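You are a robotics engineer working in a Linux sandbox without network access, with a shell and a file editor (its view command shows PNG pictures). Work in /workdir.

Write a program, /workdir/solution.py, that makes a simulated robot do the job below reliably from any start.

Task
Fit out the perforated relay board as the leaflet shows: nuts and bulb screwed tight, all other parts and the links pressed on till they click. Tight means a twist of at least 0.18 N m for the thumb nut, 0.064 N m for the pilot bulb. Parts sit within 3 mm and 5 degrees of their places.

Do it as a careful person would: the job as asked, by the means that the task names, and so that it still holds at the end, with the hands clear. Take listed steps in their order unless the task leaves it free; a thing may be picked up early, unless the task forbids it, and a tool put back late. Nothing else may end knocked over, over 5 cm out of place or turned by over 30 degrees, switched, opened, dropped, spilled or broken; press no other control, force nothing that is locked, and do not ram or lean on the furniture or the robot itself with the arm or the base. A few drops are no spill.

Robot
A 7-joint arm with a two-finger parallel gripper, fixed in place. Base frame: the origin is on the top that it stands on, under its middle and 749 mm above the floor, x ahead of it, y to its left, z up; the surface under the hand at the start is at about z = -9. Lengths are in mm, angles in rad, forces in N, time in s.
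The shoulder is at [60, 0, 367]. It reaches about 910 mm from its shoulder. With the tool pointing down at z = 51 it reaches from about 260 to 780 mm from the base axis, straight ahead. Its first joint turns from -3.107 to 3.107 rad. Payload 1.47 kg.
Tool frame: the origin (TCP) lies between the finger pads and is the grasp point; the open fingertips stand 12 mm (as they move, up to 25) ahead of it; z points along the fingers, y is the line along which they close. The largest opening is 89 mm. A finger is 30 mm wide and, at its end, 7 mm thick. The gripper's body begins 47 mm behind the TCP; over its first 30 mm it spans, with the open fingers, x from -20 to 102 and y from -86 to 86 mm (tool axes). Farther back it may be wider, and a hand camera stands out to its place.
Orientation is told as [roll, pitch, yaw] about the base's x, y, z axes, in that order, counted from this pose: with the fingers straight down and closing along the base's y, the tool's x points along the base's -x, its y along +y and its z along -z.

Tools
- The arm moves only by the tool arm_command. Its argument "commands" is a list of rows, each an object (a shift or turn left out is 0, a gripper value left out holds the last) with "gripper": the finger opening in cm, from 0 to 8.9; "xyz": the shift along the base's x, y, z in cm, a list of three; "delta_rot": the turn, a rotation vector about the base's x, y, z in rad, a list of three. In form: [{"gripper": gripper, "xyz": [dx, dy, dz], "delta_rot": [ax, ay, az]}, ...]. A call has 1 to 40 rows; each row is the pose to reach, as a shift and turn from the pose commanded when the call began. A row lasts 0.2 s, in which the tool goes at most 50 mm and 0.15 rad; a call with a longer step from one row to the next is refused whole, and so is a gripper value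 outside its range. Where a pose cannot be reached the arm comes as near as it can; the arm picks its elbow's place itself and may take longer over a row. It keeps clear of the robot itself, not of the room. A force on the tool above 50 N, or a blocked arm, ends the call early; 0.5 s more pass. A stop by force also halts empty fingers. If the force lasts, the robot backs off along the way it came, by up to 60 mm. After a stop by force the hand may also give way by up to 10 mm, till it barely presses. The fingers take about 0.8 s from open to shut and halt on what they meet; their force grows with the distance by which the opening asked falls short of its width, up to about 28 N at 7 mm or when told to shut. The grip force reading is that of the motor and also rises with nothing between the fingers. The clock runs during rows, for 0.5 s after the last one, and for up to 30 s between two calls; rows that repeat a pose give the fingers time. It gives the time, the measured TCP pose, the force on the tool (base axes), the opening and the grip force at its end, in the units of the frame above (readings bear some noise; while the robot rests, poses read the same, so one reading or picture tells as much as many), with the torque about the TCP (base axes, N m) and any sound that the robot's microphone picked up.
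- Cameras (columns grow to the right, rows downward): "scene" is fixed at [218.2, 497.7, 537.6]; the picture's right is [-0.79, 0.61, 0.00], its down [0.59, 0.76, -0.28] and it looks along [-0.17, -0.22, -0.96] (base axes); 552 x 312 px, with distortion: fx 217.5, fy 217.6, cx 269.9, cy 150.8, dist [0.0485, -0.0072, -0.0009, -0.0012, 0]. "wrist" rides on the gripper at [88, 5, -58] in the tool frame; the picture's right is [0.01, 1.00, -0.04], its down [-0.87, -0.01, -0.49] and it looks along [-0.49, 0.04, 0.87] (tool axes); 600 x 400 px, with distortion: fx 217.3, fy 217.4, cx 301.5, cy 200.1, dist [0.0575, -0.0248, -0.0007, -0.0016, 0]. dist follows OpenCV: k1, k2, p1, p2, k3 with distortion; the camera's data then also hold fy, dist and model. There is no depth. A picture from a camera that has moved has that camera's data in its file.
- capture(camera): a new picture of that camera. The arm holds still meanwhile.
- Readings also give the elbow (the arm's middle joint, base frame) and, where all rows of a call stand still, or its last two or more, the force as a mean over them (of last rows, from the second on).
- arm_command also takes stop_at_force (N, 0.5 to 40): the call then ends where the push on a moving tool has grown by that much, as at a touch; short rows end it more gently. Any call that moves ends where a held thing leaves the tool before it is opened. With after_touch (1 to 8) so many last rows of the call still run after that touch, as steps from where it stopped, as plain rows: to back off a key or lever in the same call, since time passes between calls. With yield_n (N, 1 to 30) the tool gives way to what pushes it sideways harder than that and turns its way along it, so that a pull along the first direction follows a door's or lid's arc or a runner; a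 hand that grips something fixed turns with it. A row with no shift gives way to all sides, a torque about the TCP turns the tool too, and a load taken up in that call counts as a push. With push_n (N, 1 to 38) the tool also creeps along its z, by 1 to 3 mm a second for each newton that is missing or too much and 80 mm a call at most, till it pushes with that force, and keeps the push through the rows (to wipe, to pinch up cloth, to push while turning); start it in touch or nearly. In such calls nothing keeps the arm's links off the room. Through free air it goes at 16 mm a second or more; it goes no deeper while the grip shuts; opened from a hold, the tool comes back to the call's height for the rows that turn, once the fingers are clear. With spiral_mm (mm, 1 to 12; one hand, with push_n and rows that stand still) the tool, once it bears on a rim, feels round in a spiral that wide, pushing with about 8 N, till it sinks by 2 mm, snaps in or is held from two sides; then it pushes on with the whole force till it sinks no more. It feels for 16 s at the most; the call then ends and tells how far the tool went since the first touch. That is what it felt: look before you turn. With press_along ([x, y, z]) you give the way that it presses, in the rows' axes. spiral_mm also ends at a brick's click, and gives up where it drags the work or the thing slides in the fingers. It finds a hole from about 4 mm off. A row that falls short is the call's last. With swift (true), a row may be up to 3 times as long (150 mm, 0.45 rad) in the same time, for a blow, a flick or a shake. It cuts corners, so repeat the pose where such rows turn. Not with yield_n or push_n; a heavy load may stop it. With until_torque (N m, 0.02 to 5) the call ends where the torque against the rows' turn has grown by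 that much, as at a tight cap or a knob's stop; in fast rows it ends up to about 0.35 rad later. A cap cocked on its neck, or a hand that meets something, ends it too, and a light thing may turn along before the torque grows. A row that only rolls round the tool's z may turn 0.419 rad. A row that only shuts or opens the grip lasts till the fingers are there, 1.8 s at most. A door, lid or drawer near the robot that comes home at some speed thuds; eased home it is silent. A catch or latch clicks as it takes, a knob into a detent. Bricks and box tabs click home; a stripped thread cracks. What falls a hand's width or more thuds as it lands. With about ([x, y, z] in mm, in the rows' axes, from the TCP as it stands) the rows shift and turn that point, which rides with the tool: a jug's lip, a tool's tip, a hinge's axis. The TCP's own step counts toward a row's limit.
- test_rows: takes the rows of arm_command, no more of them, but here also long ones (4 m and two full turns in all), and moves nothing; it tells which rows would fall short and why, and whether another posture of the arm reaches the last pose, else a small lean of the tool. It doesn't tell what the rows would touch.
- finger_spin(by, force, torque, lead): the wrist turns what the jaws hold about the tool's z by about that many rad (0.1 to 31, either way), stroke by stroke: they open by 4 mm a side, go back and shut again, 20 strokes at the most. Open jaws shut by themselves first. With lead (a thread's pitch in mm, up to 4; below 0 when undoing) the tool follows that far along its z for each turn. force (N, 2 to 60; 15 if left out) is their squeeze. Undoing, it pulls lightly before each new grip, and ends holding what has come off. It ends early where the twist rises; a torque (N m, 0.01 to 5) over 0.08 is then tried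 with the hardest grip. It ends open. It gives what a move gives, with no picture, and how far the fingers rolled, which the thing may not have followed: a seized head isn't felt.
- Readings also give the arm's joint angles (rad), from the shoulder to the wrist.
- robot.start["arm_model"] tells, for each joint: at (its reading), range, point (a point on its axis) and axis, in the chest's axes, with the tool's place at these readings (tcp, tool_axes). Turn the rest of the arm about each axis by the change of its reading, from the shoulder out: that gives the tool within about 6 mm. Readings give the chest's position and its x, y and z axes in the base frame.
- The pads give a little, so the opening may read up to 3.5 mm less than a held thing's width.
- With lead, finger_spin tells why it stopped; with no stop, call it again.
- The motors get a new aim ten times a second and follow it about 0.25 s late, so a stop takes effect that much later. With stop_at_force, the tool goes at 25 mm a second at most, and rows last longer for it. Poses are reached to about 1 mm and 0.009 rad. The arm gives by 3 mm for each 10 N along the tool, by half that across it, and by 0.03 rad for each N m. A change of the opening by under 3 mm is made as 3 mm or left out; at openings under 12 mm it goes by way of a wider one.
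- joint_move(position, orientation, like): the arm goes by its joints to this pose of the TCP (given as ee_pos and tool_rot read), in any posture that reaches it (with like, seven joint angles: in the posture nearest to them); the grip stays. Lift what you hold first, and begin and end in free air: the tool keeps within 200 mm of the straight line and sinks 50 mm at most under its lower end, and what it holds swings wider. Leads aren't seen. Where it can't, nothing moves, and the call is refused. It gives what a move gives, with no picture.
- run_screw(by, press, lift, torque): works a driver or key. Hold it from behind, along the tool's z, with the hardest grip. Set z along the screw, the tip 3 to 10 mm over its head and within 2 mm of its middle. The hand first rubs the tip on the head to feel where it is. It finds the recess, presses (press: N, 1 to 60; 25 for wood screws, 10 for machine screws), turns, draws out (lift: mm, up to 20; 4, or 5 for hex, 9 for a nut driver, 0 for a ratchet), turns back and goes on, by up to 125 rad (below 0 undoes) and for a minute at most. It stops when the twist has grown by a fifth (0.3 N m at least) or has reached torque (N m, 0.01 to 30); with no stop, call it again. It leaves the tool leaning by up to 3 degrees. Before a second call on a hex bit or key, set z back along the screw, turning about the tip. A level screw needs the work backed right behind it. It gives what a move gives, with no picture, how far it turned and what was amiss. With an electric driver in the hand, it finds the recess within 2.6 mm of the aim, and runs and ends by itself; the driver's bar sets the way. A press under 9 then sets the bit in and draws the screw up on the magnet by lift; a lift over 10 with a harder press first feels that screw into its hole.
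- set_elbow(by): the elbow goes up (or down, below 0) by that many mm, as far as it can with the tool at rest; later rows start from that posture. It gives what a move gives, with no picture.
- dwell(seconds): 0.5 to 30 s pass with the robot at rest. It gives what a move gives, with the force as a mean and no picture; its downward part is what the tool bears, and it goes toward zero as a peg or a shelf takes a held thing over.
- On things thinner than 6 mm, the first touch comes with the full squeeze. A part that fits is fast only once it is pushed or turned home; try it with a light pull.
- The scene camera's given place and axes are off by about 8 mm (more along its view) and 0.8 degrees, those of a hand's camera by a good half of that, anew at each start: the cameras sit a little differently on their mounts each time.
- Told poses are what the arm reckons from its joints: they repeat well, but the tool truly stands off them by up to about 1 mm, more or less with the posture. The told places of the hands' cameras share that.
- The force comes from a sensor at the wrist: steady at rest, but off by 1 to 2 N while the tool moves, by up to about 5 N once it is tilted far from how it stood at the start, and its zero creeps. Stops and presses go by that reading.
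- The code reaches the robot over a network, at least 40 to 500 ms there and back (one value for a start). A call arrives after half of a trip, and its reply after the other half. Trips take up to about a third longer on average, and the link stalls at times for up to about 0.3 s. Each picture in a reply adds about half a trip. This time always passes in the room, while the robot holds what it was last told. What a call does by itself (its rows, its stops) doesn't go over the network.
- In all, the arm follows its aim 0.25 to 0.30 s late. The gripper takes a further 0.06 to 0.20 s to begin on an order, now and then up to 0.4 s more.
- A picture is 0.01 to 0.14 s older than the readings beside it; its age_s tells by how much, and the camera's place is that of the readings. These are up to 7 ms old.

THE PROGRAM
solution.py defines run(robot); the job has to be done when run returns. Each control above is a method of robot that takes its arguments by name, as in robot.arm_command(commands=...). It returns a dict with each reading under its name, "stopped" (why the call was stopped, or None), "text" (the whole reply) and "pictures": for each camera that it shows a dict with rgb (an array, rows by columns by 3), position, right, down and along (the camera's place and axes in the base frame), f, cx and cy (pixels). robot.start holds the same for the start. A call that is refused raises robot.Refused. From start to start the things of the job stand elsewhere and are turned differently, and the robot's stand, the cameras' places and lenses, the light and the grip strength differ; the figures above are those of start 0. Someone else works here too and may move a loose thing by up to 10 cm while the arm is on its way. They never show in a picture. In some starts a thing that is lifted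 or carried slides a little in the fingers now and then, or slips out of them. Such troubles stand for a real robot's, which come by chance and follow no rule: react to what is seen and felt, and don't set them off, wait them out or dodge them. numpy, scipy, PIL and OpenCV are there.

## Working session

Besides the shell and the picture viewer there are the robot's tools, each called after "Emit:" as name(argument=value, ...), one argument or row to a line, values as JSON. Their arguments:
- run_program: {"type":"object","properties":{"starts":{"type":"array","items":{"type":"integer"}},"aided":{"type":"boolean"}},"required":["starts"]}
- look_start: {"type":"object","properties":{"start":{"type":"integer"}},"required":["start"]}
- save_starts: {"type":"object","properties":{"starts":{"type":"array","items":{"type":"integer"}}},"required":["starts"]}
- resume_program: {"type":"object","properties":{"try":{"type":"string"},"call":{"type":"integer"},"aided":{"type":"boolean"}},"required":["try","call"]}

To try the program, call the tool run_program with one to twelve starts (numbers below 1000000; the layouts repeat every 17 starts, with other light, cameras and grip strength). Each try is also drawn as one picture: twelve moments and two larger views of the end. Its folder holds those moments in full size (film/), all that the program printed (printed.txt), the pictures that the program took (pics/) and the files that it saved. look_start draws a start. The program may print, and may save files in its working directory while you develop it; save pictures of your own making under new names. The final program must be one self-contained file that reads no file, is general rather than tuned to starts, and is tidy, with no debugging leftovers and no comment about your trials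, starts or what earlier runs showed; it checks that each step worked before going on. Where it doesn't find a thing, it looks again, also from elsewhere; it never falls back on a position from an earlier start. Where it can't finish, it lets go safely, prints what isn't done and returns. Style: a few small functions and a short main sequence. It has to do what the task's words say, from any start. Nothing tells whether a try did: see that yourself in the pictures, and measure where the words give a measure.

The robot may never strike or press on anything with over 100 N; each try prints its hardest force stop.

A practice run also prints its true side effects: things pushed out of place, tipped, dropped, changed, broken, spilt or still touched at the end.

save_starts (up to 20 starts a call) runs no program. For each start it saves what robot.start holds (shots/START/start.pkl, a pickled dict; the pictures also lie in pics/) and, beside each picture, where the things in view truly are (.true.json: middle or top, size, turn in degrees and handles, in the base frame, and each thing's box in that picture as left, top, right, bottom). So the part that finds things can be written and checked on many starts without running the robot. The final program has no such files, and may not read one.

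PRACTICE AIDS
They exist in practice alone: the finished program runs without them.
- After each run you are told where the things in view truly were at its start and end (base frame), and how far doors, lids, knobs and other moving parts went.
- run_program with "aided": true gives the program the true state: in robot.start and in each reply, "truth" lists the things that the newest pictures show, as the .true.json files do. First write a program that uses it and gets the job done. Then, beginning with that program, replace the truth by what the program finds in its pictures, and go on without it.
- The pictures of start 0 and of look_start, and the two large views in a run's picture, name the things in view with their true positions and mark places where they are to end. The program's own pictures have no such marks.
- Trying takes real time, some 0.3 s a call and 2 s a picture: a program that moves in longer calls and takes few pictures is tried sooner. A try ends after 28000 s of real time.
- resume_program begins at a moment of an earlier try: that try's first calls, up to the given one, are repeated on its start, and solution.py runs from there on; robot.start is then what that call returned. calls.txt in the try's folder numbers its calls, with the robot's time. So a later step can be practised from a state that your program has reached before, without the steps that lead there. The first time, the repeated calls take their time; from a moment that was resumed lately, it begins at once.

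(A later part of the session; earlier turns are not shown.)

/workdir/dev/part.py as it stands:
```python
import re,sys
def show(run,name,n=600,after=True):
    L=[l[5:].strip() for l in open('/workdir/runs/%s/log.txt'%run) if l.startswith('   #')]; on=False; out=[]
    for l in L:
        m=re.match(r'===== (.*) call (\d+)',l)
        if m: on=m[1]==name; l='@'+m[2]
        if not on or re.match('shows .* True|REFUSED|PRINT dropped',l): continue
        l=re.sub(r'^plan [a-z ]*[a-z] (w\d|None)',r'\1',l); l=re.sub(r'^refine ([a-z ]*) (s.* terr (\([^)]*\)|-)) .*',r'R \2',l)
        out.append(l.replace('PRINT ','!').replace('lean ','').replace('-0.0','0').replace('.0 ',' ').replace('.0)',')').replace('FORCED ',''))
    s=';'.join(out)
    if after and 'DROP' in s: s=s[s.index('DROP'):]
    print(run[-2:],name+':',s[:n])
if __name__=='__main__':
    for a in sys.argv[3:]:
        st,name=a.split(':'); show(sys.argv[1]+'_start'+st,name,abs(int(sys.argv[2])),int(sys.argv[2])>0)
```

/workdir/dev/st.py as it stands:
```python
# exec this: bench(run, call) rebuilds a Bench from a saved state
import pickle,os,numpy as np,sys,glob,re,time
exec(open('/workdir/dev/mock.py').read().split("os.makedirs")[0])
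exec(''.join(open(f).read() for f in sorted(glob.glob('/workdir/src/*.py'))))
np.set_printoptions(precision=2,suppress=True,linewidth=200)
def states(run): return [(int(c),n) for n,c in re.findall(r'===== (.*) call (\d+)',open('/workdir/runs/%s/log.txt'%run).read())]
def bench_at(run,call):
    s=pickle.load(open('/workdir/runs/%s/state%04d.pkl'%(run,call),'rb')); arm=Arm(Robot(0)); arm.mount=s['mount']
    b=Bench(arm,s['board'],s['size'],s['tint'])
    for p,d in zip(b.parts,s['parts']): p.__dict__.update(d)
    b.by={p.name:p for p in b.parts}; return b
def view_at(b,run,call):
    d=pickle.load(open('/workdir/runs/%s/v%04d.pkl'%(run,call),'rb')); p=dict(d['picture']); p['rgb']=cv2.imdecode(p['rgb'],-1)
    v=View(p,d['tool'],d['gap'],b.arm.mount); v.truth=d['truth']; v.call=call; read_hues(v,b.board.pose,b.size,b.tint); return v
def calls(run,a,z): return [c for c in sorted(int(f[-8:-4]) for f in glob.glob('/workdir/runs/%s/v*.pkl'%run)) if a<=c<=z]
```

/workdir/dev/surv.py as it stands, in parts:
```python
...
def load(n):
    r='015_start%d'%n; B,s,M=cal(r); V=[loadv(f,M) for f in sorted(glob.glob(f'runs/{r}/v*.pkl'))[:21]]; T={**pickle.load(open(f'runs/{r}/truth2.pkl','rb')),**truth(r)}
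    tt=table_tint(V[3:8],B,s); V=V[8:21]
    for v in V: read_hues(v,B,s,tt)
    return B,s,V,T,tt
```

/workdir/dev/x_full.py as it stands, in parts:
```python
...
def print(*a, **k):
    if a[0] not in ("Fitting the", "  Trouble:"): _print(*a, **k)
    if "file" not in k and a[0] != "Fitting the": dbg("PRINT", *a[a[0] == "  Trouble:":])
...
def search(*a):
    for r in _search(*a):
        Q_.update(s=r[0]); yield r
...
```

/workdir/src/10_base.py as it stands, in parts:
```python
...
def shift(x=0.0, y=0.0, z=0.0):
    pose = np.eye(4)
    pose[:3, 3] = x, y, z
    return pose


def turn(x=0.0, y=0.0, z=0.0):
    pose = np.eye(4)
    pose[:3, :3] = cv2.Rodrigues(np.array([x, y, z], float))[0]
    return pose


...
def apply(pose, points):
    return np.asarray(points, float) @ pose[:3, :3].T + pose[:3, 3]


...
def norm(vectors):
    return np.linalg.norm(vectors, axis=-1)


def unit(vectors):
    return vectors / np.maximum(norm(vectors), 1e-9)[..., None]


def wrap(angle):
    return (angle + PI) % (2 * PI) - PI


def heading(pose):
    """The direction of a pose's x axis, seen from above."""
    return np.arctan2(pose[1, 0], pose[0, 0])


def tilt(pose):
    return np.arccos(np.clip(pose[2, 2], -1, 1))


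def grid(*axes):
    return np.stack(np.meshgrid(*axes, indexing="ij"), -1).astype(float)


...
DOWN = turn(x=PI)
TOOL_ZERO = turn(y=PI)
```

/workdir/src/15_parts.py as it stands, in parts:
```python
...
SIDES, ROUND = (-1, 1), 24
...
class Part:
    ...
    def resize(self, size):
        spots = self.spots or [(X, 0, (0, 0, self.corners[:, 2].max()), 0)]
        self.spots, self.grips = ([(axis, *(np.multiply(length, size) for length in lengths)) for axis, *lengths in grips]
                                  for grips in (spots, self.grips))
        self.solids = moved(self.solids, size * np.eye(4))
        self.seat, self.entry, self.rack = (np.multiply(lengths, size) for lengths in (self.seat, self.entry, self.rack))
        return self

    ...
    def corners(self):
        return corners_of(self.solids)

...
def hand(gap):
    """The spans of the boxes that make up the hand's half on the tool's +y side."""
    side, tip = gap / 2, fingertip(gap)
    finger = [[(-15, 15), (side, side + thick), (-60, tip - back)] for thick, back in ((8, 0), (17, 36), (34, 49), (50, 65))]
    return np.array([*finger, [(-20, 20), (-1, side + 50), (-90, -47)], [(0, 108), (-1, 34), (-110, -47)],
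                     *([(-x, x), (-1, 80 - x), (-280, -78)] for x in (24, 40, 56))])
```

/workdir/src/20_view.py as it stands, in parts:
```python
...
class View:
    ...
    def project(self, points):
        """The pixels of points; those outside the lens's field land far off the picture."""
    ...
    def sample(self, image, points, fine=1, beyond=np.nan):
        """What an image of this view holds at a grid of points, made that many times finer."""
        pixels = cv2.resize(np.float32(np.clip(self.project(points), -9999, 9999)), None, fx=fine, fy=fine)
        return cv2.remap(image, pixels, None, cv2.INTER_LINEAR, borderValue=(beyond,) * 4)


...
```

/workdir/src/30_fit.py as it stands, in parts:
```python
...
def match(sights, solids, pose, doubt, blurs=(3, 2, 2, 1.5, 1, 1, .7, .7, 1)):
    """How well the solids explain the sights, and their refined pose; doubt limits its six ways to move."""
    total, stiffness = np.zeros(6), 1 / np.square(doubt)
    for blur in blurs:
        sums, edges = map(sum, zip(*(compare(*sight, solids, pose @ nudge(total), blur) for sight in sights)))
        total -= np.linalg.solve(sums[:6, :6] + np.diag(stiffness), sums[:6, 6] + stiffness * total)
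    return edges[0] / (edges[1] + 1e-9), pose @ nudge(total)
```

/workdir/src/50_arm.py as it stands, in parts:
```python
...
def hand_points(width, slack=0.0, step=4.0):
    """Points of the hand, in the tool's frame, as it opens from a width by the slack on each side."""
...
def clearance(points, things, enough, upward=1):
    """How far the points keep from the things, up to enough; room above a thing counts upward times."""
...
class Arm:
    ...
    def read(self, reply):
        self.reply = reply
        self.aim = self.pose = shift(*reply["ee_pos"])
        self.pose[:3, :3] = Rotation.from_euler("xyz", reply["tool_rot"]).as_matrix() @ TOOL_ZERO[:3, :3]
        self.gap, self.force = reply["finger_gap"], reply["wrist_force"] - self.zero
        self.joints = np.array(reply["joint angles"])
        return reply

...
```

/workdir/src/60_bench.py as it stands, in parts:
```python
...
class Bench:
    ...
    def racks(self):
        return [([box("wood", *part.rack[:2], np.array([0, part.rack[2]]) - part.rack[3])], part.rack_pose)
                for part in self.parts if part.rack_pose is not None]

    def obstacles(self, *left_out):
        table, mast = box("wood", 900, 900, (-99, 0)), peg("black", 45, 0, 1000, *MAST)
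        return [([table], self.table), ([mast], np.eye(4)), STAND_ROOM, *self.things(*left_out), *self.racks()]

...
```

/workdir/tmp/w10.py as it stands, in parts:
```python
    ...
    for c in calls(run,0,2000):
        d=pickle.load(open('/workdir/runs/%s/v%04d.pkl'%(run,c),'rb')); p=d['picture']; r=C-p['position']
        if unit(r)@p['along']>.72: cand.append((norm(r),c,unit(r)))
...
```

View /workdir/runs/023_start86/film.png

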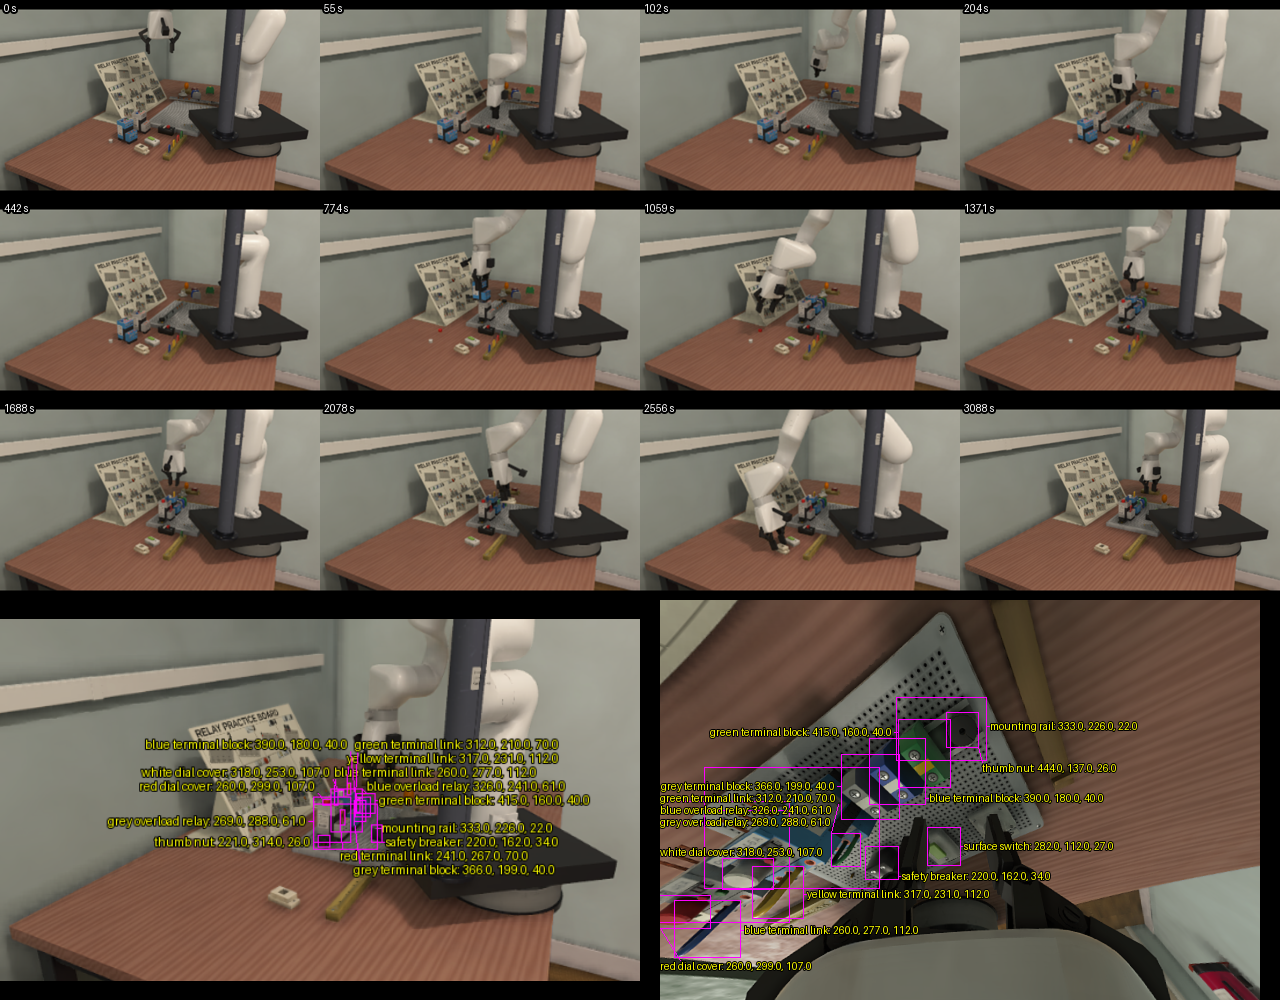

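```bash
cd /workdir && python3 dev/part.py 023 -700 "89:fuse base" "88:left nut" "88:right nut" "86:red cover" "86:white cover" "89:fuse carrier"; grep -n "fingers' way" runs/023_start89/log.txt | head -2; n=$(grep -n "fingers' way" runs/023_start89/log.txt | head -1 | cut -d: -f1); sed -n "$((n-6)),$((n))p" runs/023_start89/log.txt | cut -c1-330; grep -h "size" runs/023_start89/log.txt | head -1
```

```text
89 fuse base: @743;R s0.62 q0.68 d1.4 terr (0.1 -0.5 -1 -0.4 0);w25 12 12 o3 s7 9s;!something is in the fingers' way;@759;X q0.69 t0 (-0.1 -0.4 -0.7 -0.1 0);w25 12 12 o3 s7 13s;!something is in the fingers' way;@784;X q0.69 t0 (0.1 -0.3 -0.7 -0.2 0);w56 24 24 o2 s7 16s;t 1.6 (-0.1 -0.2) o1;p6/0 0.7 (0 -0.2) o0;seated fuse base q0.59 off (0.1 0.8 1.1) terr (-0.3 -0.4 0.5 -0.1 0)
88 left nut: @108;R s1.00 q0.76 d1.4 terr (-0.6 -0.4 1.1 0 0);w25 0 0 o4 s7.0;t 11.7 (-0.1 0.8) o0;slide 0 (-0.3 -0.3 -0.8 0 0);p9/2 11.9 (-0.3 0.2) o0;spiral OUT 4.2 (-1.9 0.9) o0;!it does not go on;SETDOWN;EVENT left the tool 150;!it has slipped out of the fingers;@152;X q0.72 t10 (-0.3 0.2 1.1 0 0);w25 5 6 o2 s7.0;EVENT left the tool 179;!it has slipped out of the fingers;@181;X q0.74 t9 (0 0.2 0.8 0 0);w25 3 6 o2 s7.0;EVENT left the tool 209;!it is not in the fingers as it should be;@211;X q0.74 t10 (-0.1 0.1 1.2 0 0);w25 4 6 o2 s7.0;EVENT left the tool 240;!it has slipped out of the fingers;@242;X q0.74 t10 (0.1 0.1 0.5 0 0);w25 5 6 o2 s7.0;EVENT left the tool 271;!it has slipped out of the fingers;
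88 right nut: @362;R s1.00 q0.78 d0.8 terr (-0.4 0.1 0.9 0 0);w25 0 0 o0 s7.0;t 6 (0.3 0.2) o0;spin 19;spin 19;spin 5 the twist at t;seated right nut q0.77 off (0.8 0.4 -0.1) terr (-0.8 -0.4 0.7 0 0);seated rail q0.51 off (0.2 -0.2 -1) terr (-0.5 0 -0.3 -0.4 0)
86 red cover: @454;R s1.00 q0.76 d1 terr (-0.1 -0.6 -0.8 0 0);w17 0 0 o0 s7.0;t 4.6 (-0.1 0.5) o1;slide 0 (0.2 0.1 0.3 0 1);p9/3 4.6 (-0.1 0.5) o1;spiral OUT 2 (0.8 -0.4) o1;!it does not go on;SETDOWN;t -101.9 (-171.7 128.1) o1;seated grey relay q0.52 off (0 -1.4 0.2) terr (-0.9 0 0.8 0.1 1);@519;X q0.81 t0 (-0.1 -0.3 -0.8 0 0);w17 0 1 o0 s7.0;EVENT left the tool 552;!it has slipped out of the fingers;seated grey relay q0.50 off (-0.1 -1.5 0.3) terr (-0.8 0.1 0.8 0.1 1);@561;X q0.86 t0 (0.1 0.1 -0.4 0 0);w17 6 6 o7 s4.5;t 2.1 (-0.2 1.1) o1;PRESS_ON red cover;w0 1 1 o0 s7.0;t o1;p24/1 o0;seated red cover q0.64 off (-0.1 1.8 -0.9) terr (-0.5 0.1 0.1 0 0);seated blue relay q0.51 off (-0.1 0.6 -0.1) terr (-1 
86 white cover: @628;R s0.81 q0.90 d1.2 terr (-0.1 -0.3 -0.4 0 0);w17 0 0 o0 s7.0;t 4.1 (-0.1 0.1) o1;slide 2 (0.4 0.2 -0.1 0 0);PRESS_ON white cover;w0 0 0 o0 s7.0;t o1;p15/1 o0;seated white cover q0.70 off (0 -0.6 -1.3) terr (-0.8 0.2 0.2 0 0);seated grey relay q0.50 off (-0.4 0 -0.1) terr (-0.5 0.7 0 0.4 0)
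89 fuse carrier: @1023;R s0.82 q0.79 d0.4 terr (0.2 -0.4 -1.3 0.3 0);w20 12 12 o0 s7 12s;t 9.3 (0 0.2) o1;slide 0 (-0.5 0.4 1.2 0 1);p22/4 9.3 (0.5 0) o1;spiral OUT 7.9 (2.3 -9.4) o1;!it does not go on;SETDOWN;t -18.1 (503.3 139) o1;seated fuse base q0.59 off (0.2 0.6 0.6) terr (-0.4 -0.2 0.5 0 0);@1096;X q0.85 t1 (0.2 0.4 -1.2 0 0);w36 18 18 o15 s7 13s;t 8.5 (-0.1 0.1) o1;slide 0 (-0.7 0.5 0.7 -0.2 1);p24/4 8.3 (-0.1 -0.5) o1;EVENT pop 1148;spiral SANK 4.9 (-1.4 -1.8) o2;p14/2 0.5 (-0.8 -1.5) o0;seated fuse carrier q0.80 off (-0.6 -1.2 0.8) terr (-0.1 0.4 0.1 0.1 2);!All parts are fitted.;===== FINAL rai(1.1 0.2 0.2 0 0) lefnut(0.4 0.8 0 0 0) rignut(0.7 -0.1 0.1 0 0) grerel(0.3 0.4 0.3 0 0) blurel(0.2 0.3 0
936:   # PRINT something is in the fingers' way
968:   # PRINT something is in the fingers' way
755 2017 1630.9 arm_com n2 [0. 0. 0.] [0. 0. 0.] g3.95 stop_at_force=10 -> [187.5 357.3 76.4] [0.002 0.211 2.902] F [0.2 0.6 0.5] [-0.07 0.02 -0.02] g 39.7 0.0 J [1.5 0.3 -0.2 2.6 -0.5 0.3 2.0] |  | mean force: [0.26, 0.56, 0.46]
756 capture 
   # shows fuse base True q0.53 d0.4 (0.1 -0.5 -1.0 -0.4 0.0)
757 2020 1633.0 arm_com n3 [ 0. 0. -22.] [0. 0. 0.] g-1 -> [187.2 356.8 54.5] [0.002 0.211 2.902] F [0.1 0.7 0.2] [-0.1 -0.01 -0.03] g 39.7 0.0 J [1.5 0.4 -0.2 2.5 -0.5 0.3 2.0] |  | mean force: [0.14, 0.79, 0.01]
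758 2021 1635.8 arm_com n11 [ 0. 0. -26.7] [0. 0. 0.] g-1 stop_at_force=5 -> [187.6 357.4 32.2] [0.002 0.211 2.902] F [0.2 0.3 0.7] [-0.07 0.03 -0.01] g 40.0 0.2 J [1.5 0.5 -0.2 2.5 -0.6 0.2 2.1] | stopped in row 10: the force on the tool changed by as much as was asked; the commanded pose now lies on the row's line, as far alon
759 2021 1637.4 arm_com n4 [ 0. 0. 22.8] [0. 0. 0.] g-1 -> [187.4 357.5 54.5] [0.002 0.211 2.902] F [-0.2 0.5 0.3] [-0.07 -0.05 -0.03] g 39.7 0.0 J [1.5 0.4 -0.2 2.5 -0.5 0.3 2.0] |  | 
   # PRINT something is in the fingers' way
   # size 1.0022136338347436 f 168.6
```

```bash
cd /workdir && for r in runs/019_* runs/022_* runs/023_*; do grep -h -B1 -A1 "# spiral" $r/log.txt | grep -v '^--' | awk -v r=$(basename $r) '/# spiral/{s=$0} /spiral_mm/{match($0,/first touch[^;]*/); print substr(r,2,2) substr(r,10), s, substr($0,RSTART+11,40)}' ; done | sed 's/  */ /g' | head -70
```

```text
1953 : [3.1, 2.0, -3.0]
1953 # spiral OUT 15.5 (-2.2 5.2) o0 : [0.0, 0.1, -3.0]
1953 # spiral OUT 17.5 (-0.2 -0.2) o0 : [-8.9, -2.0, -1.6]
1953 # spiral OUT 14.9 (0.8 -6.0) o0 : [-5.0, -2.1, -2.5]
1955 : [-0.3, 0.2, -1.2] ; stops so far: 1, t
1960 : [-0.7, 0.1, -8.1] ; heard: snap ; stop
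1961 : [-0.3, 0.0, 0.0]
1961 # spiral OUT 0.5 (0.4 0.0) o1 : [-1.1, 0.5, -6.7] ; heard: snap ; stop
1961 # spiral SANK 2.3 (-0.1 0.4) o0 : [-0.4, 0.5, -2.2] ; stopped in row 8: 
1964 : [-0.1, 0.1, -1.9] ; stopped in row 8: 
2268 : [1.8, 3.8, -4.4]
2268 # spiral OUT 15.1 (-2.4 4.3) o1 : [-0.3, -0.6, -0.1] ; stops so far: 1
2268 # spiral OUT 6.3 (-0.3 0.2) o1 : [-0.5, -0.5, -0.8] ; stops so far: 1
2268 # spiral OUT 5.6 (-0.4 -0.0) o1 : [-0.1, 0.2, -0.4] ; stops so far: 1
2268 # spiral OUT 6.1 (-0.7 0.8) o1 : [-1.7, -0.5, -0.1] ; stops so far: 1
2268 # spiral OUT 6.5 (-0.6 -1.1) o1 : [-3.4, 1.6, -16.5] ; stops so far: 3 ;
2269 : [-1.7, -0.7, -8.9] ; heard: snap ; sto
2269 # spiral SANK 1.5 (0.0 0.1) o0 : [-1.0, -2.4, -1.8]
2269 # spiral OUT 8.3 (1.4 -2.6) o1 : [2.5, 0.7, -0.8]
2269 # spiral OUT 13.2 (1.9 2.5) o1 : [2.8, -0.1, -0.9]
2269 # spiral OUT 11.3 (2.6 2.6) o1 : [2.6, 0.4, -0.6]
2269 # spiral OUT 11.8 (1.8 2.4) o1 : [2.6, 0.9, -0.5]
2269 # spiral OUT 11.9 (1.8 2.4) o1 : [3.3, 1.5, -0.6]
2269 # spiral OUT 13.7 (1.4 3.5) o1 : [2.5, 0.8, -0.6]
2269 # spiral OUT 13.8 (1.5 2.3) o1 : [2.1, 1.6, -0.4]
2271 : [4.1, 1.9, -6.8] ; stops so far: 5, th
2272 : [-0.6, 0.4, -0.3]
2272 # spiral OUT 6.4 (-0.9 -0.3) o1 : [-0.2, -0.4, -1.0]
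2272 # spiral OUT 6.4 (-0.2 2.0) o1 : [-0.3, 0.1, -1.2]
2272 # spiral OUT 4.9 (0.3 0.4) o1 : [-0.1, 0.6, -1.3]
2272 # spiral OUT 5.0 (-1.8 1.4) o1 : [-0.4, 0.8, -1.3]
2278 : [2.2, -0.3, 0.0]
2278 # spiral OUT 4.9 (1.2 3.0) o1 : [-0.2, -0.2, -0.9]
2278 # spiral OUT 5.0 (0.7 0.3) o1 : [-0.7, 0.2, -1.4]
2278 # spiral OUT 5.0 (-0.6 -0.2) o1 : [-0.9, 0.0, -1.4]
2278 # spiral OUT 4.5 (0.6 -0.5) o1 : [-0.6, -0.1, -0.4]
2278 # spiral OUT 5.0 (-0.0 0.2) o1 : [0.3, 1.1, -3.4] ; stopped in row 8: i
2281 : [0.6, 0.5, -5.8] ; stopped in row 8: i
2281 # spiral SANK 7.4 (-0.3 0.2) o1 : [2.7, -10.0, -4.1] ; stops so far: 3, 
2281 # spiral OUT 9.2 (9.6 4.7) o1 : [5.0, -1.7, -2.0] ; stops so far: 3, t
2281 # spiral OUT 12.3 (3.2 5.2) o1 : [-3.4, 1.5, -1.6] ; stops so far: 5, t
2284 : [-1.1, -0.2, -4.9] ; stops so far: 2, 
2386 : [0.1, -1.4, -2.5]
2387 : [-1.0, 1.9, -1.7] ; stopped in row 8: 
2388 : [-0.1, 0.3, -0.9]
2388 # spiral OUT 4.2 (-1.9 0.9) o0 : [-0.9, 1.6, -7.2] ; stopped in row 8: 
2388 # spiral SANK 7.4 (-1.4 0.4) o0 : [0.5, -1.0, 0.1] ; stopped in row 8: i
2389 : [-8.8, -3.5, -1.3]
2397 : [-1.2, 1.4, -4.9] ; stopped in row 8: 
```

```bash
cd /workdir && cat > tmp/x1.py <<'E'
import re,glob
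for r in sorted(glob.glob('runs/01[89]_*')+glob.glob('runs/02[23]_*')):
    try: L=open(r+'/log.txt').read().split('\n')
    except: continue
    name='';prev=''
    for i,l in enumerate(L):
        if '=====' in l: name=l[11:].split(' call')[0]
        if l.startswith('   # spiral'):
            nxt=[x[5:40] for x in L[i+1:i+60] if x.startswith('   #')][:2]
            t=[float(x.split()[2]) for x in L[i-8:i] if re.match(r'\d+ \d+ \d',x)]
            print(r[6:8]+r[14:],name,'|',prev,'|',l[12:],'| %.0fs'%(t[-1]-t[-2]),'|',nxt[0][:24])
        if re.match(r'   # (t|p\d)',l): prev=l[5:]
E
python3 tmp/x1.py | grep -v '^2269\|^2268\|^2272' | cut -c1-130
```

```text
1834 fuse carrier | p8/1 8.7 (-0.4 -0.0) o1 | SANK 4.2 (0.8 -0.7) o1 | 12s | p12/3 0.4 (1.0 -0.5) o0
1841 grey block | p9/2 6.9 (-0.0 0.2) o1 | SANK 0.5 (0.5 -2.1) o0 | 6s | seated rail q0.19 off (i
1841 blue block | p8/2 6.8 (0.3 0.5) o1 | SANK 0.3 (0.8 -2.1) o0 | 6s | seated rail q0.16 off (i
1841 green block | p8/2 7.3 (0.2 0.1) o1 | SANK 0.5 (0.6 -2.5) o0 | 6s | seated rail q0.20 off (1
1846 green block | p9/2 6.5 (0.1 0.3) o1 | SANK 1.5 (-1.8 -2.1) o1 | 4s | p14/3 0.1 (-1.2 -2.0) o0
1846 lampholder | p11/1 7.3 (0.4 0.8) o1 | OUT 2.9 (1.1 0.7) o1 | 18s | p41/4 0.1 (0.2 -1.0) o1
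1846 bulb | p9/1 9.4 (0.3 -0.2) o0 | OUT 6.2 (-4.6 6.1) o0 | 18s | REFUSED joint_move it fo
1846 fuse carrier | p9/1 8.3 (-0.3 -0.4) o1 | SANK 7.1 (0.3 0.2) o1 | 11s | p22/4 0.0 (-0.0 -0.4) o0
1953 left nut | p8/2 19.3 (0.3 1.1) o0 | OUT 15.5 (-2.2 5.2) o0 | 17s | PRINT left nut: it does 
1953 left nut | p9/2 20.4 (-0.1 0.2) o0 | OUT 17.5 (-0.2 -0.2) o0 | 17s | PRINT left nut: it does 
1953 left nut | p10/4 16.4 (-0.7 2.8) o0 | OUT 14.9 (0.8 -6.0) o0 | 12s | PRINT left nut: it does 
1953 left nut | p8/3 17.4 (-0.8 0.5) o0 | OUT 14.6 (0.8 -4.3) o0 | 17s | PRINT left nut: it does 
1955 fuse carrier | p10/2 7.0 (0.0 0.4) o1 | SANK 5.7 (-0.3 0.4) o1 | 4s | EVENT pop 944
1960 yellow link | p8/3 9.5 (-0.2 0.1) o1 | SANK 1.4 (-0.0 -0.1) o0 | 3s | seated yellow link q0.63
1960 fuse carrier | p9/3 7.0 (0.4 0.2) o1 | SANK 5.3 (0.9 0.5) o2 | 7s | p18/3 0.7 (0.5 0.5) o0
1961 white cover | p9/2 0.6 (0.4 0.2) o1 | OUT 0.5 (0.4 0.0) o1 | 18s | PRINT white cover: it do
1961 red link | p9/2 9.0 (0.3 1.1) o1 | SANK 2.3 (-0.1 0.4) o0 | 3s | seated red link q0.57 of
1961 fuse carrier | p7/2 7.7 (0.9 0.1) o1 | SANK 5.1 (0.7 -0.1) o1 | 14s | p15/3 0.5 (0.6 -0.1) o0
1964 fuse carrier | p12/3 8.2 (-0.0 0.4) o1 | SANK 5.9 (0.0 0.7) o1 | 7s | p26/6 1.5 (-0.1 -0.0) o0
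2271 breaker | p11/2 25.4 (0.1 -0.2) o1 | SANK 18.8 (0.3 4.7) o1 | 5s | PRINT it does not go on
2278 white cover | p8/1 4.9 (0.2 -0.1) o1 | OUT 4.9 (1.2 3.0) o1 | 17s | PRINT it does not go on
2278 white cover | p10/3 6.1 (0.2 0.1) o1 | OUT 5.0 (0.7 0.3) o1 | 18s | PRINT it does not go on
2278 white cover | p9/3 6.3 (-0.4 0.4) o1 | OUT 5.0 (-0.6 -0.2) o1 | 18s | PRINT it does not go on
2278 white cover | p8/1 5.8 (0.5 0.1) o1 | OUT 4.5 (0.6 -0.5) o1 | 17s | PRINT it does not go on
2278 white cover | p9/3 5.5 (-0.2 0.4) o1 | OUT 5.0 (-0.0 0.2) o1 | 18s | PRINT it does not go on
2278 fuse carrier | p22/4 9.0 (-0.3 0.3) o1 | SANK 5.5 (-1.2 0.7) o1 | 11s | p22/4 0.7 (-1.1 0.3) o0
2281 switch | p19/2 14.3 (0.2 -0.2) o1 | SANK 7.4 (-0.3 0.2) o1 | 6s | p30/6 -4.6 (1.9 0.7) o1
2281 switch | p8/1 13.4 (0.0 0.1) o1 | OUT 9.2 (9.6 4.7) o1 | 16s | PRINT it does not go on
2281 switch | p10/2 10.2 (0.4 0.3) o1 | SANK 8.2 (0.7 5.5) o1 | 15s | p35/5 -4.6 (1.6 5.3) o1
2281 switch | p11/1 12.7 (1.2 0.4) o1 | OUT 12.3 (3.2 5.2) o1 | 11s | PRINT it does not go on
2281 switch | p15/1 14.0 (-0.3 -0.1) o1 | OUT 11.2 (-0.9 -3.4) o1 | 17s | PRINT it does not go on
2284 lampholder | p8/2 7.5 (0.6 0.0) o1 | SANK 2.5 (0.4 -1.3) o1 | 12s | p19/4 0.1 (0.5 0.3) o0
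2386 red cover | p9/3 4.6 (-0.1 0.5) o1 | OUT 2.0 (0.8 -0.4) o1 | 17s | PRINT it does not go on
2387 fuse carrier | p24/3 9.1 (-0.6 -0.2) o1 | SANK 7.1 (-2.7 -1.2) o1 | 10s | p22/4 1.1 (-2.2 -1.2) o0
2388 left nut | p9/2 11.9 (-0.3 0.2) o0 | OUT 4.2 (-1.9 0.9) o0 | 18s | PRINT it does not go on
2388 left nut | p9/2 14.6 (0.6 0.7) o0 | SANK 7.4 (-1.4 0.4) o0 | 8s | spin 19 
2388 grey block | p8/3 5.3 (0.1 0.8) o1 | SANK 5.2 (1.4 0.7) o1 | 8s | p23/5 4.1 (1.1 0.4) o0
2389 fuse carrier | p22/4 9.3 (0.5 0.0) o1 | OUT 7.9 (2.3 -9.4) o1 | 13s | PRINT it does not go on
2389 fuse carrier | p24/4 8.3 (-0.1 -0.5) o1 | SANK 4.9 (-1.4 -1.8) o2 | 9s | p14/2 0.5 (-0.8 -1.5) o0
2397 green block | p8/2 6.8 (-0.3 0.3) o1 | SANK 1.8 (-0.9 -1.4) o1 | 5s | p27/4 0.4 (-0.1 -1.2) o0
```

```bash
cd /workdir && export OMP_NUM_THREADS=1 OPENBLAS_NUM_THREADS=1 && cat > tmp/x2.py <<'E'
exec(open('/workdir/dev/st.py').read())
ims=[]
for r in sorted(glob.glob('/workdir/runs/02[23]_*')):
    run=os.path.basename(r); L=open(r+'/log.txt').read().split('\n'); name=None; seen=set()
    for i,l in enumerate(L):
        m=re.match(r'   # ===== (.*) call (\d+)',l)
        if m: name,c=m[1],int(m[2])
        if "fingers' way" in l and name not in seen:
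            seen.add(name); x=L[i-2]; n=int(x.split()[0])
            v=[np.array(y.split(),float) for y in re.findall(r'\[([^\]]*)\]',x)]
            pose=shift(*v[2]); pose[:3,:3]=Rotation.from_euler('xyz',v[3]).as_matrix()@TOOL_ZERO[:3,:3]; gap=float(re.search(r' g ([\d.]+)',x)[1])
            z0=float(re.search(r'-> \[\S+ \S+ (\S+)\]',L[i-3])[1])
            b=bench_at(run,c); p=b.by[name]; pts=apply(pose,hand_points(gap,0,2))
            names=['table','mast','stand','leaflet']+[q.name for q in (b.board,*b.parts) if q is not p]+['rack']*9
            cl=sorted((round(clearance(pts,[t],30),1),nm) for nm,t in zip(names,b.obstacles(p)))[:3]
            print(run,name,n,'short %.1f'%(v[2][2]-z0-v[0][2]),'lean %.0f'%np.degrees(tilt(pose@DOWN)),'F',v[4],v[5],cl,'strayed',p.strayed)
            ims.append(view_at(b,run,calls(run,n-4,n)[-1]).rgb)
ims=[np.uint8(np.clip(i*1.4,0,255))[...,::-1] for i in ims]; ims+=[ims[0]*0]*(-len(ims)%3)
cv2.imwrite('/workdir/tmp/a.png',np.vstack([np.hstack([cv2.resize(i,(510,340)) for i in ims[k:k+3]]) for k in range(0,len(ims),3)]))
E
python3 tmp/x2.py
```

```text
022_start68 red link 2367 short 5.5 lean 39 F [-0.8 -1.8 -1.6] [ 0.12  0.06 -0.12] [(np.float64(4.0), 'fuse base'), (np.float64(5.5), 'rack'), (np.float64(6.5), 'rack')] strayed True
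022_start68 breaker 2702 short 22.7 lean 61 F [-0.8 -1.2 -1. ] [-0.11 -0.23  0.2 ] [(np.float64(9.8), 'grey relay'), (np.float64(17.4), 'white cover'), (np.float64(25.0), 'board')] strayed True
022_start69 blue relay 406 short 50.5 lean 34 F [-0.2 -0.1  0.3] [ 0.01 -0.06 -0.02] [(np.float64(20.2), 'leaflet'), (30, 'blue block'), (30, 'blue link')] strayed True
022_start71 fuse base 1162 short 16.0 lean 10 F [-0.4 -0.1  1.8] [-0.15 -0.12 -0.01] [(np.float64(10.6), 'breaker'), (np.float64(10.8), 'red link'), (np.float64(12.9), 'switch')] strayed True
022_start72 red cover 1078 short 15.6 lean 60 F [ 1.4 -1.3  2.1] [0.24 0.34 0.1 ] [(np.float64(6.7), 'leaflet'), (np.float64(19.4), 'table'), (30, 'blue block')] strayed True
022_start76 bulb 2049 short 4.5 lean 44 F [-0.6 -0.4  1. ] [ 0.05 -0.05 -0.09] [(np.float64(8.0), 'board'), (np.float64(10.7), 'green block'), (np.float64(11.1), 'rack')] strayed True
022_start78 grey relay 427 short 13.6 lean 24 F [-1.3  0.3  0. ] [-0.02 -0.18  0.07] [(np.float64(10.5), 'leaflet'), (np.float64(13.8), 'blue relay'), (30, 'blue block')] strayed True
022_start78 breaker 1878 short 10.0 lean 6 F [-1.7  0.2 -0.8] [-0.04 -0.31 -0.01] [(np.float64(8.6), 'board'), (np.float64(17.3), 'table'), (np.float64(25.0), 'rail')] strayed False
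023_start89 fuse base 758 short 4.4 lean 12 F [0.2 0.3 0.7] [-0.07  0.03 -0.01] [(np.float64(5.7), 'rack'), (np.float64(7.2), 'table'), (30, 'blue block')] strayed False
```

View /workdir/tmp/a.png

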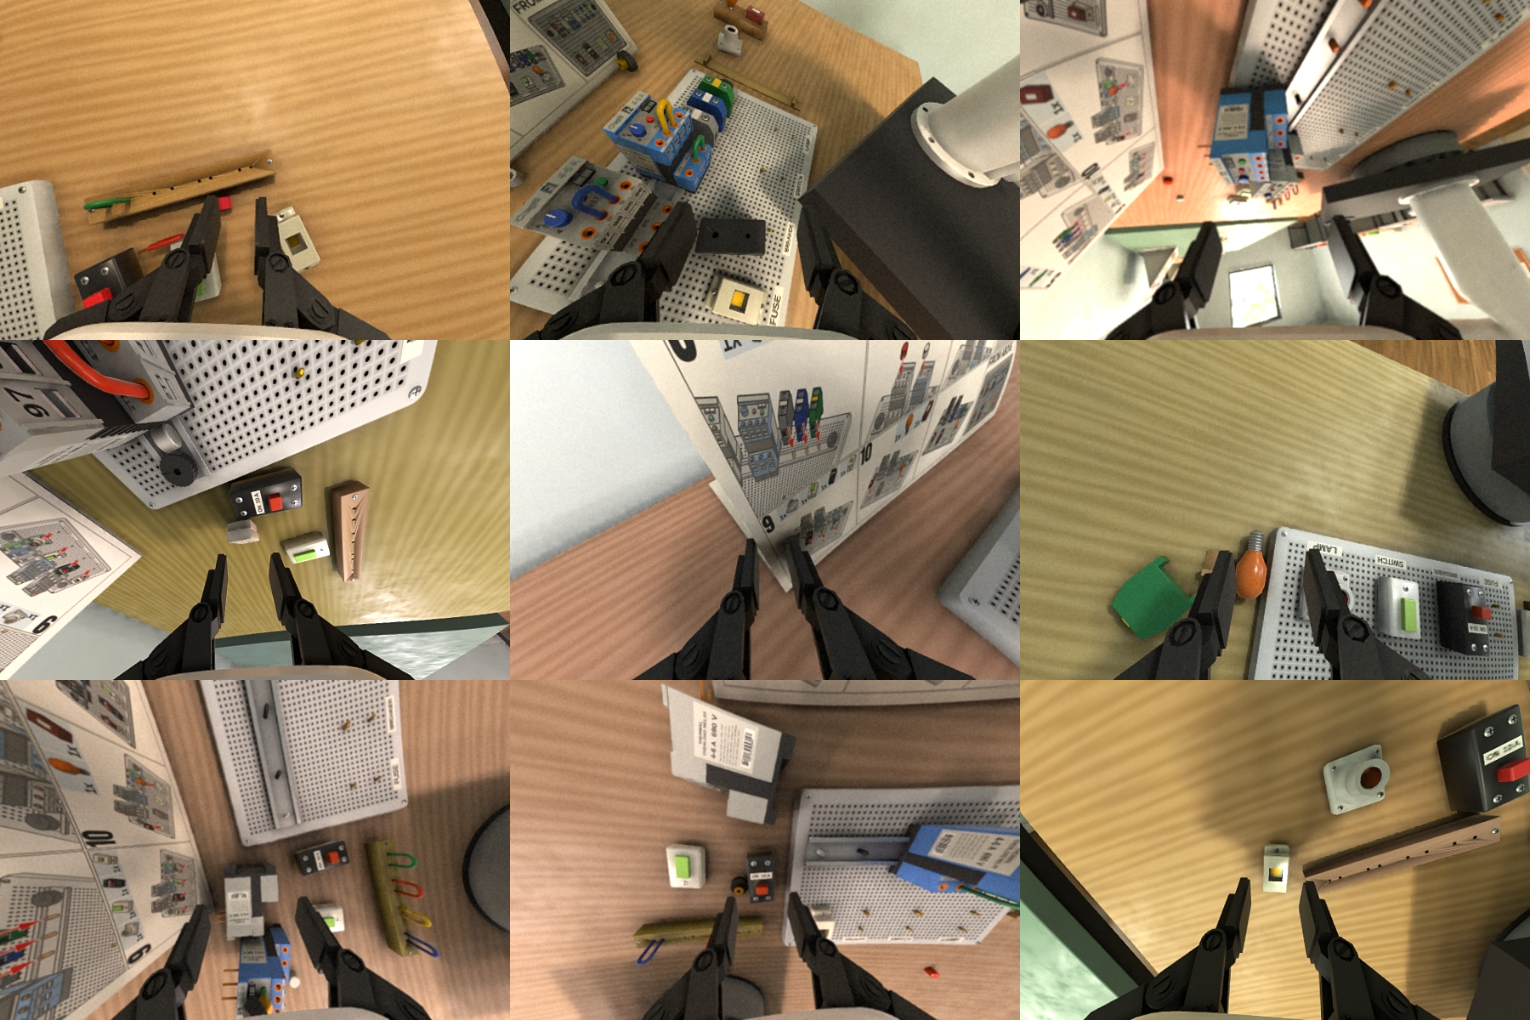

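```bash
cd /workdir && export OMP_NUM_THREADS=1 OPENBLAS_NUM_THREADS=1 && cat > tmp/x3.py <<'E'
exec(open('/workdir/dev/st.py').read())
def ortho(v,frame,hx,hy,z,res=0.5):
    pts=apply(frame,grid(np.arange(-hx,hx,res),np.arange(hy,-hy,-res),[z])[:,:,0].swapaxes(0,1))
    im=np.uint8(np.clip(np.nan_to_num(v.sample(v.rgb,pts))*1.4,0,255))[...,::-1].copy()
    for x in range(-int(hx//20)*20,int(hx),20): cv2.line(im,(int((x+hx)/res),0),(int((x+hx)/res),12 if x%100 else 25),(255,255,255),1)
    for y in range(-int(hy//20)*20,int(hy),20): cv2.line(im,(0,int((hy-y)/res)),(12 if y else 25,int((hy-y)/res)),(255,255,255),1)
    return im
def allviews(run):
    out=[]
    for c in calls(run,10,9999):
        d=pickle.load(open('/workdir/runs/%s/v%04d.pkl'%(run,c),'rb'))['picture']; out.append((c,np.array(d['position']),np.array(d['along'])))
    return out
rows=[]
for n in sys.argv[1:]:
    run='023_start'+n; b=bench_at(run,states(run)[0][0]); V=allviews(run); row=[]
    links=[p for p in b.parts if 'link' in p.name]
    F=[shift(*np.mean([p.pose[:2,3] for p in links],0),b.table[2,3])@turn(z=heading(links[0].pose))]
    a,c=b.by['bulb'].pose,b.by['fuse carrier'].pose; d=(c-a)[:2,3]
    F.append(shift(*(a+c)[:2,3]/2,b.table[2,3])@turn(z=np.arctan2(d[1],d[0]))); F.append(shift(*b.by['rail'].pose[:2,3],b.table[2,3])@turn(z=heading(b.by['rail'].pose)))
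    print(n,b.size,norm(d)/b.size,np.degrees(wrap(heading(c)-np.arctan2(d[1],d[0]))))
    for f,hx in zip(F,(120,90,160)):
        f=f@np.diag([b.size,b.size,b.size,1])
        c=min((x for x in V if x[0]>110 and unit(f[:3,3]-x[1])@x[2]>.8),key=lambda x:norm((x[1]-f[:3,3])[:2])/(x[1][2]))[0]
        row.append(ortho(view_at(b,run,c),f,hx,45,3))
    rows.append(np.hstack(row))
cv2.imwrite('/workdir/tmp/a.png',np.vstack(rows))
E
python3 tmp/x3.py 85 87 89 90 91
```

```text
85 1.0327439708949715 54.24122060670679 89.4847471666605
87 1.0223363587533378 54.30580535321018 90.50629713105214
89 1.0022136338347436 54.730868028557644 90.65623360320573
90 1.0652119411068042 54.99259736248534 91.00907006237752
91 0.9717099247957242 53.22372768421288 91.17028783033022
```

View /workdir/tmp/a.png

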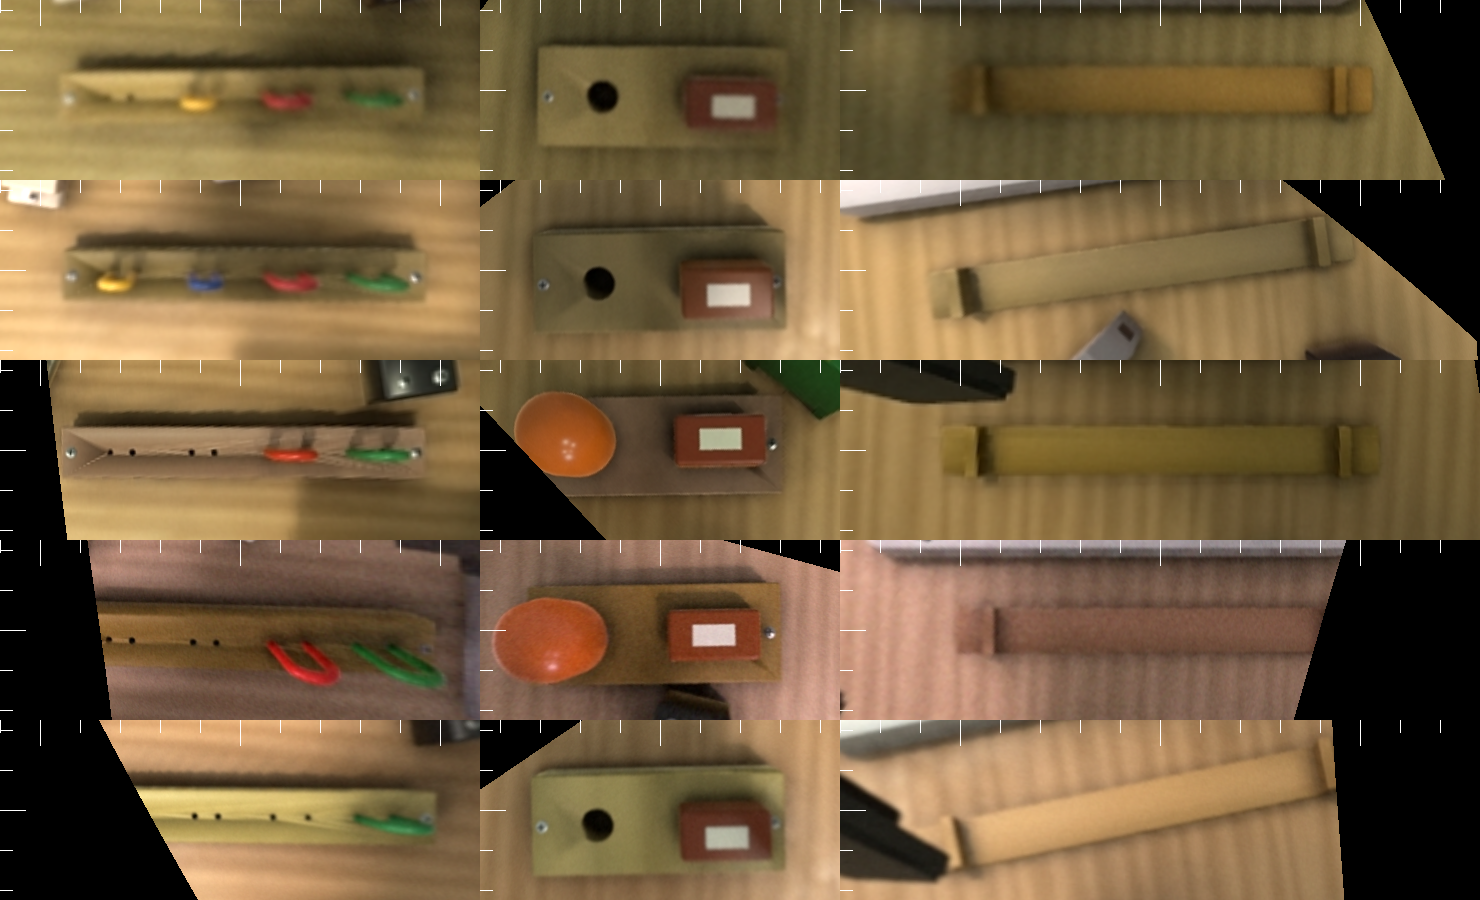

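```bash
cd /workdir && export OMP_NUM_THREADS=1 OPENBLAS_NUM_THREADS=1 && sed -n '964,966p' runs/023_start89/log.txt | cut -c1-230; cat > tmp/x4.py <<'E'
exec(open('/workdir/dev/st.py').read())
run='023_start89'; b=bench_at(run,743); ims=[]
pose=shift(187.6,357.4,32.2); pose[:3,:3]=Rotation.from_euler('xyz',[0.002,0.211,2.902]).as_matrix()@TOOL_ZERO[:3,:3]
def wire(im,v,c,col,k=3):
    px=v.project(c)*k+1
    for i in range(8):
        for j in range(i):
            if bin(i^j).count('1')==1: cv2.line(im,tuple(np.int32(px[i])),tuple(np.int32(px[j])),col,1)
print(calls(run,743,757), b.table[2,3])
for c in calls(run,743,757)[-4:]:
    v=view_at(b,run,c); im=cv2.resize(np.uint8(np.clip(v.rgb*1.3,0,255))[...,::-1],None,fx=3,fy=3,interpolation=cv2.INTER_CUBIC)
    for s,p in b.racks(): wire(im,v,apply(p,s[0].corners[:8]),(255,0,0))
    for side in SIDES: wire(im,v,apply(pose,np.array(list(product(*hand(40)[0])))*[1,side,1]),(0,0,255))
    x,y=np.int32(v.project(np.array([187,357,10.]))*3); im=cv2.copyMakeBorder(im,400,400,400,400,0); ims.append(im[y+400-220:y+400+220,x+400-330:x+400+330])
cv2.imwrite('/workdir/tmp/a.png',np.vstack([np.hstack(ims[:2]),np.hstack(ims[2:])]))
E
python3 tmp/x4.py
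```

```text
   # shows fuse base True q0.82 d0.4 (-0.1 -0.4 -0.7 -0.1 0.0)
782 2121 1701.0 arm_com n3 [ 0. 0. -22.] [0. 0. 0.] g-1 -> [193.4 354.9 54.3] [-0.002 0.206 -0.243] F [-0.1 0.6 0.6] [-0.09 -0.06 0.01] g 39.7 0.1 J [0.9 0.4 0.2 2.5 0.4 0.3 -2.1] |  | mean force: [0.05, 0.77, 0.37]
783 2122 1703.8 arm_com n11 [ 0. 0. -26.8] [0. 0. 0.] g-1 stop_at_force=5 -> [193.6 356.2 31.1] [-0.002 0.206 -0.243] F [0.3 0.8 0.8] [-0.1 -0.04 0.02] g 39.7 0.0 J [0.9 0.5 0.2 2.5 0.4 0.2 -2.1] | stopped in row 10: the force on 
[743, 745, 747, 749, 751, 753, 756] -1.9521156415552543
```

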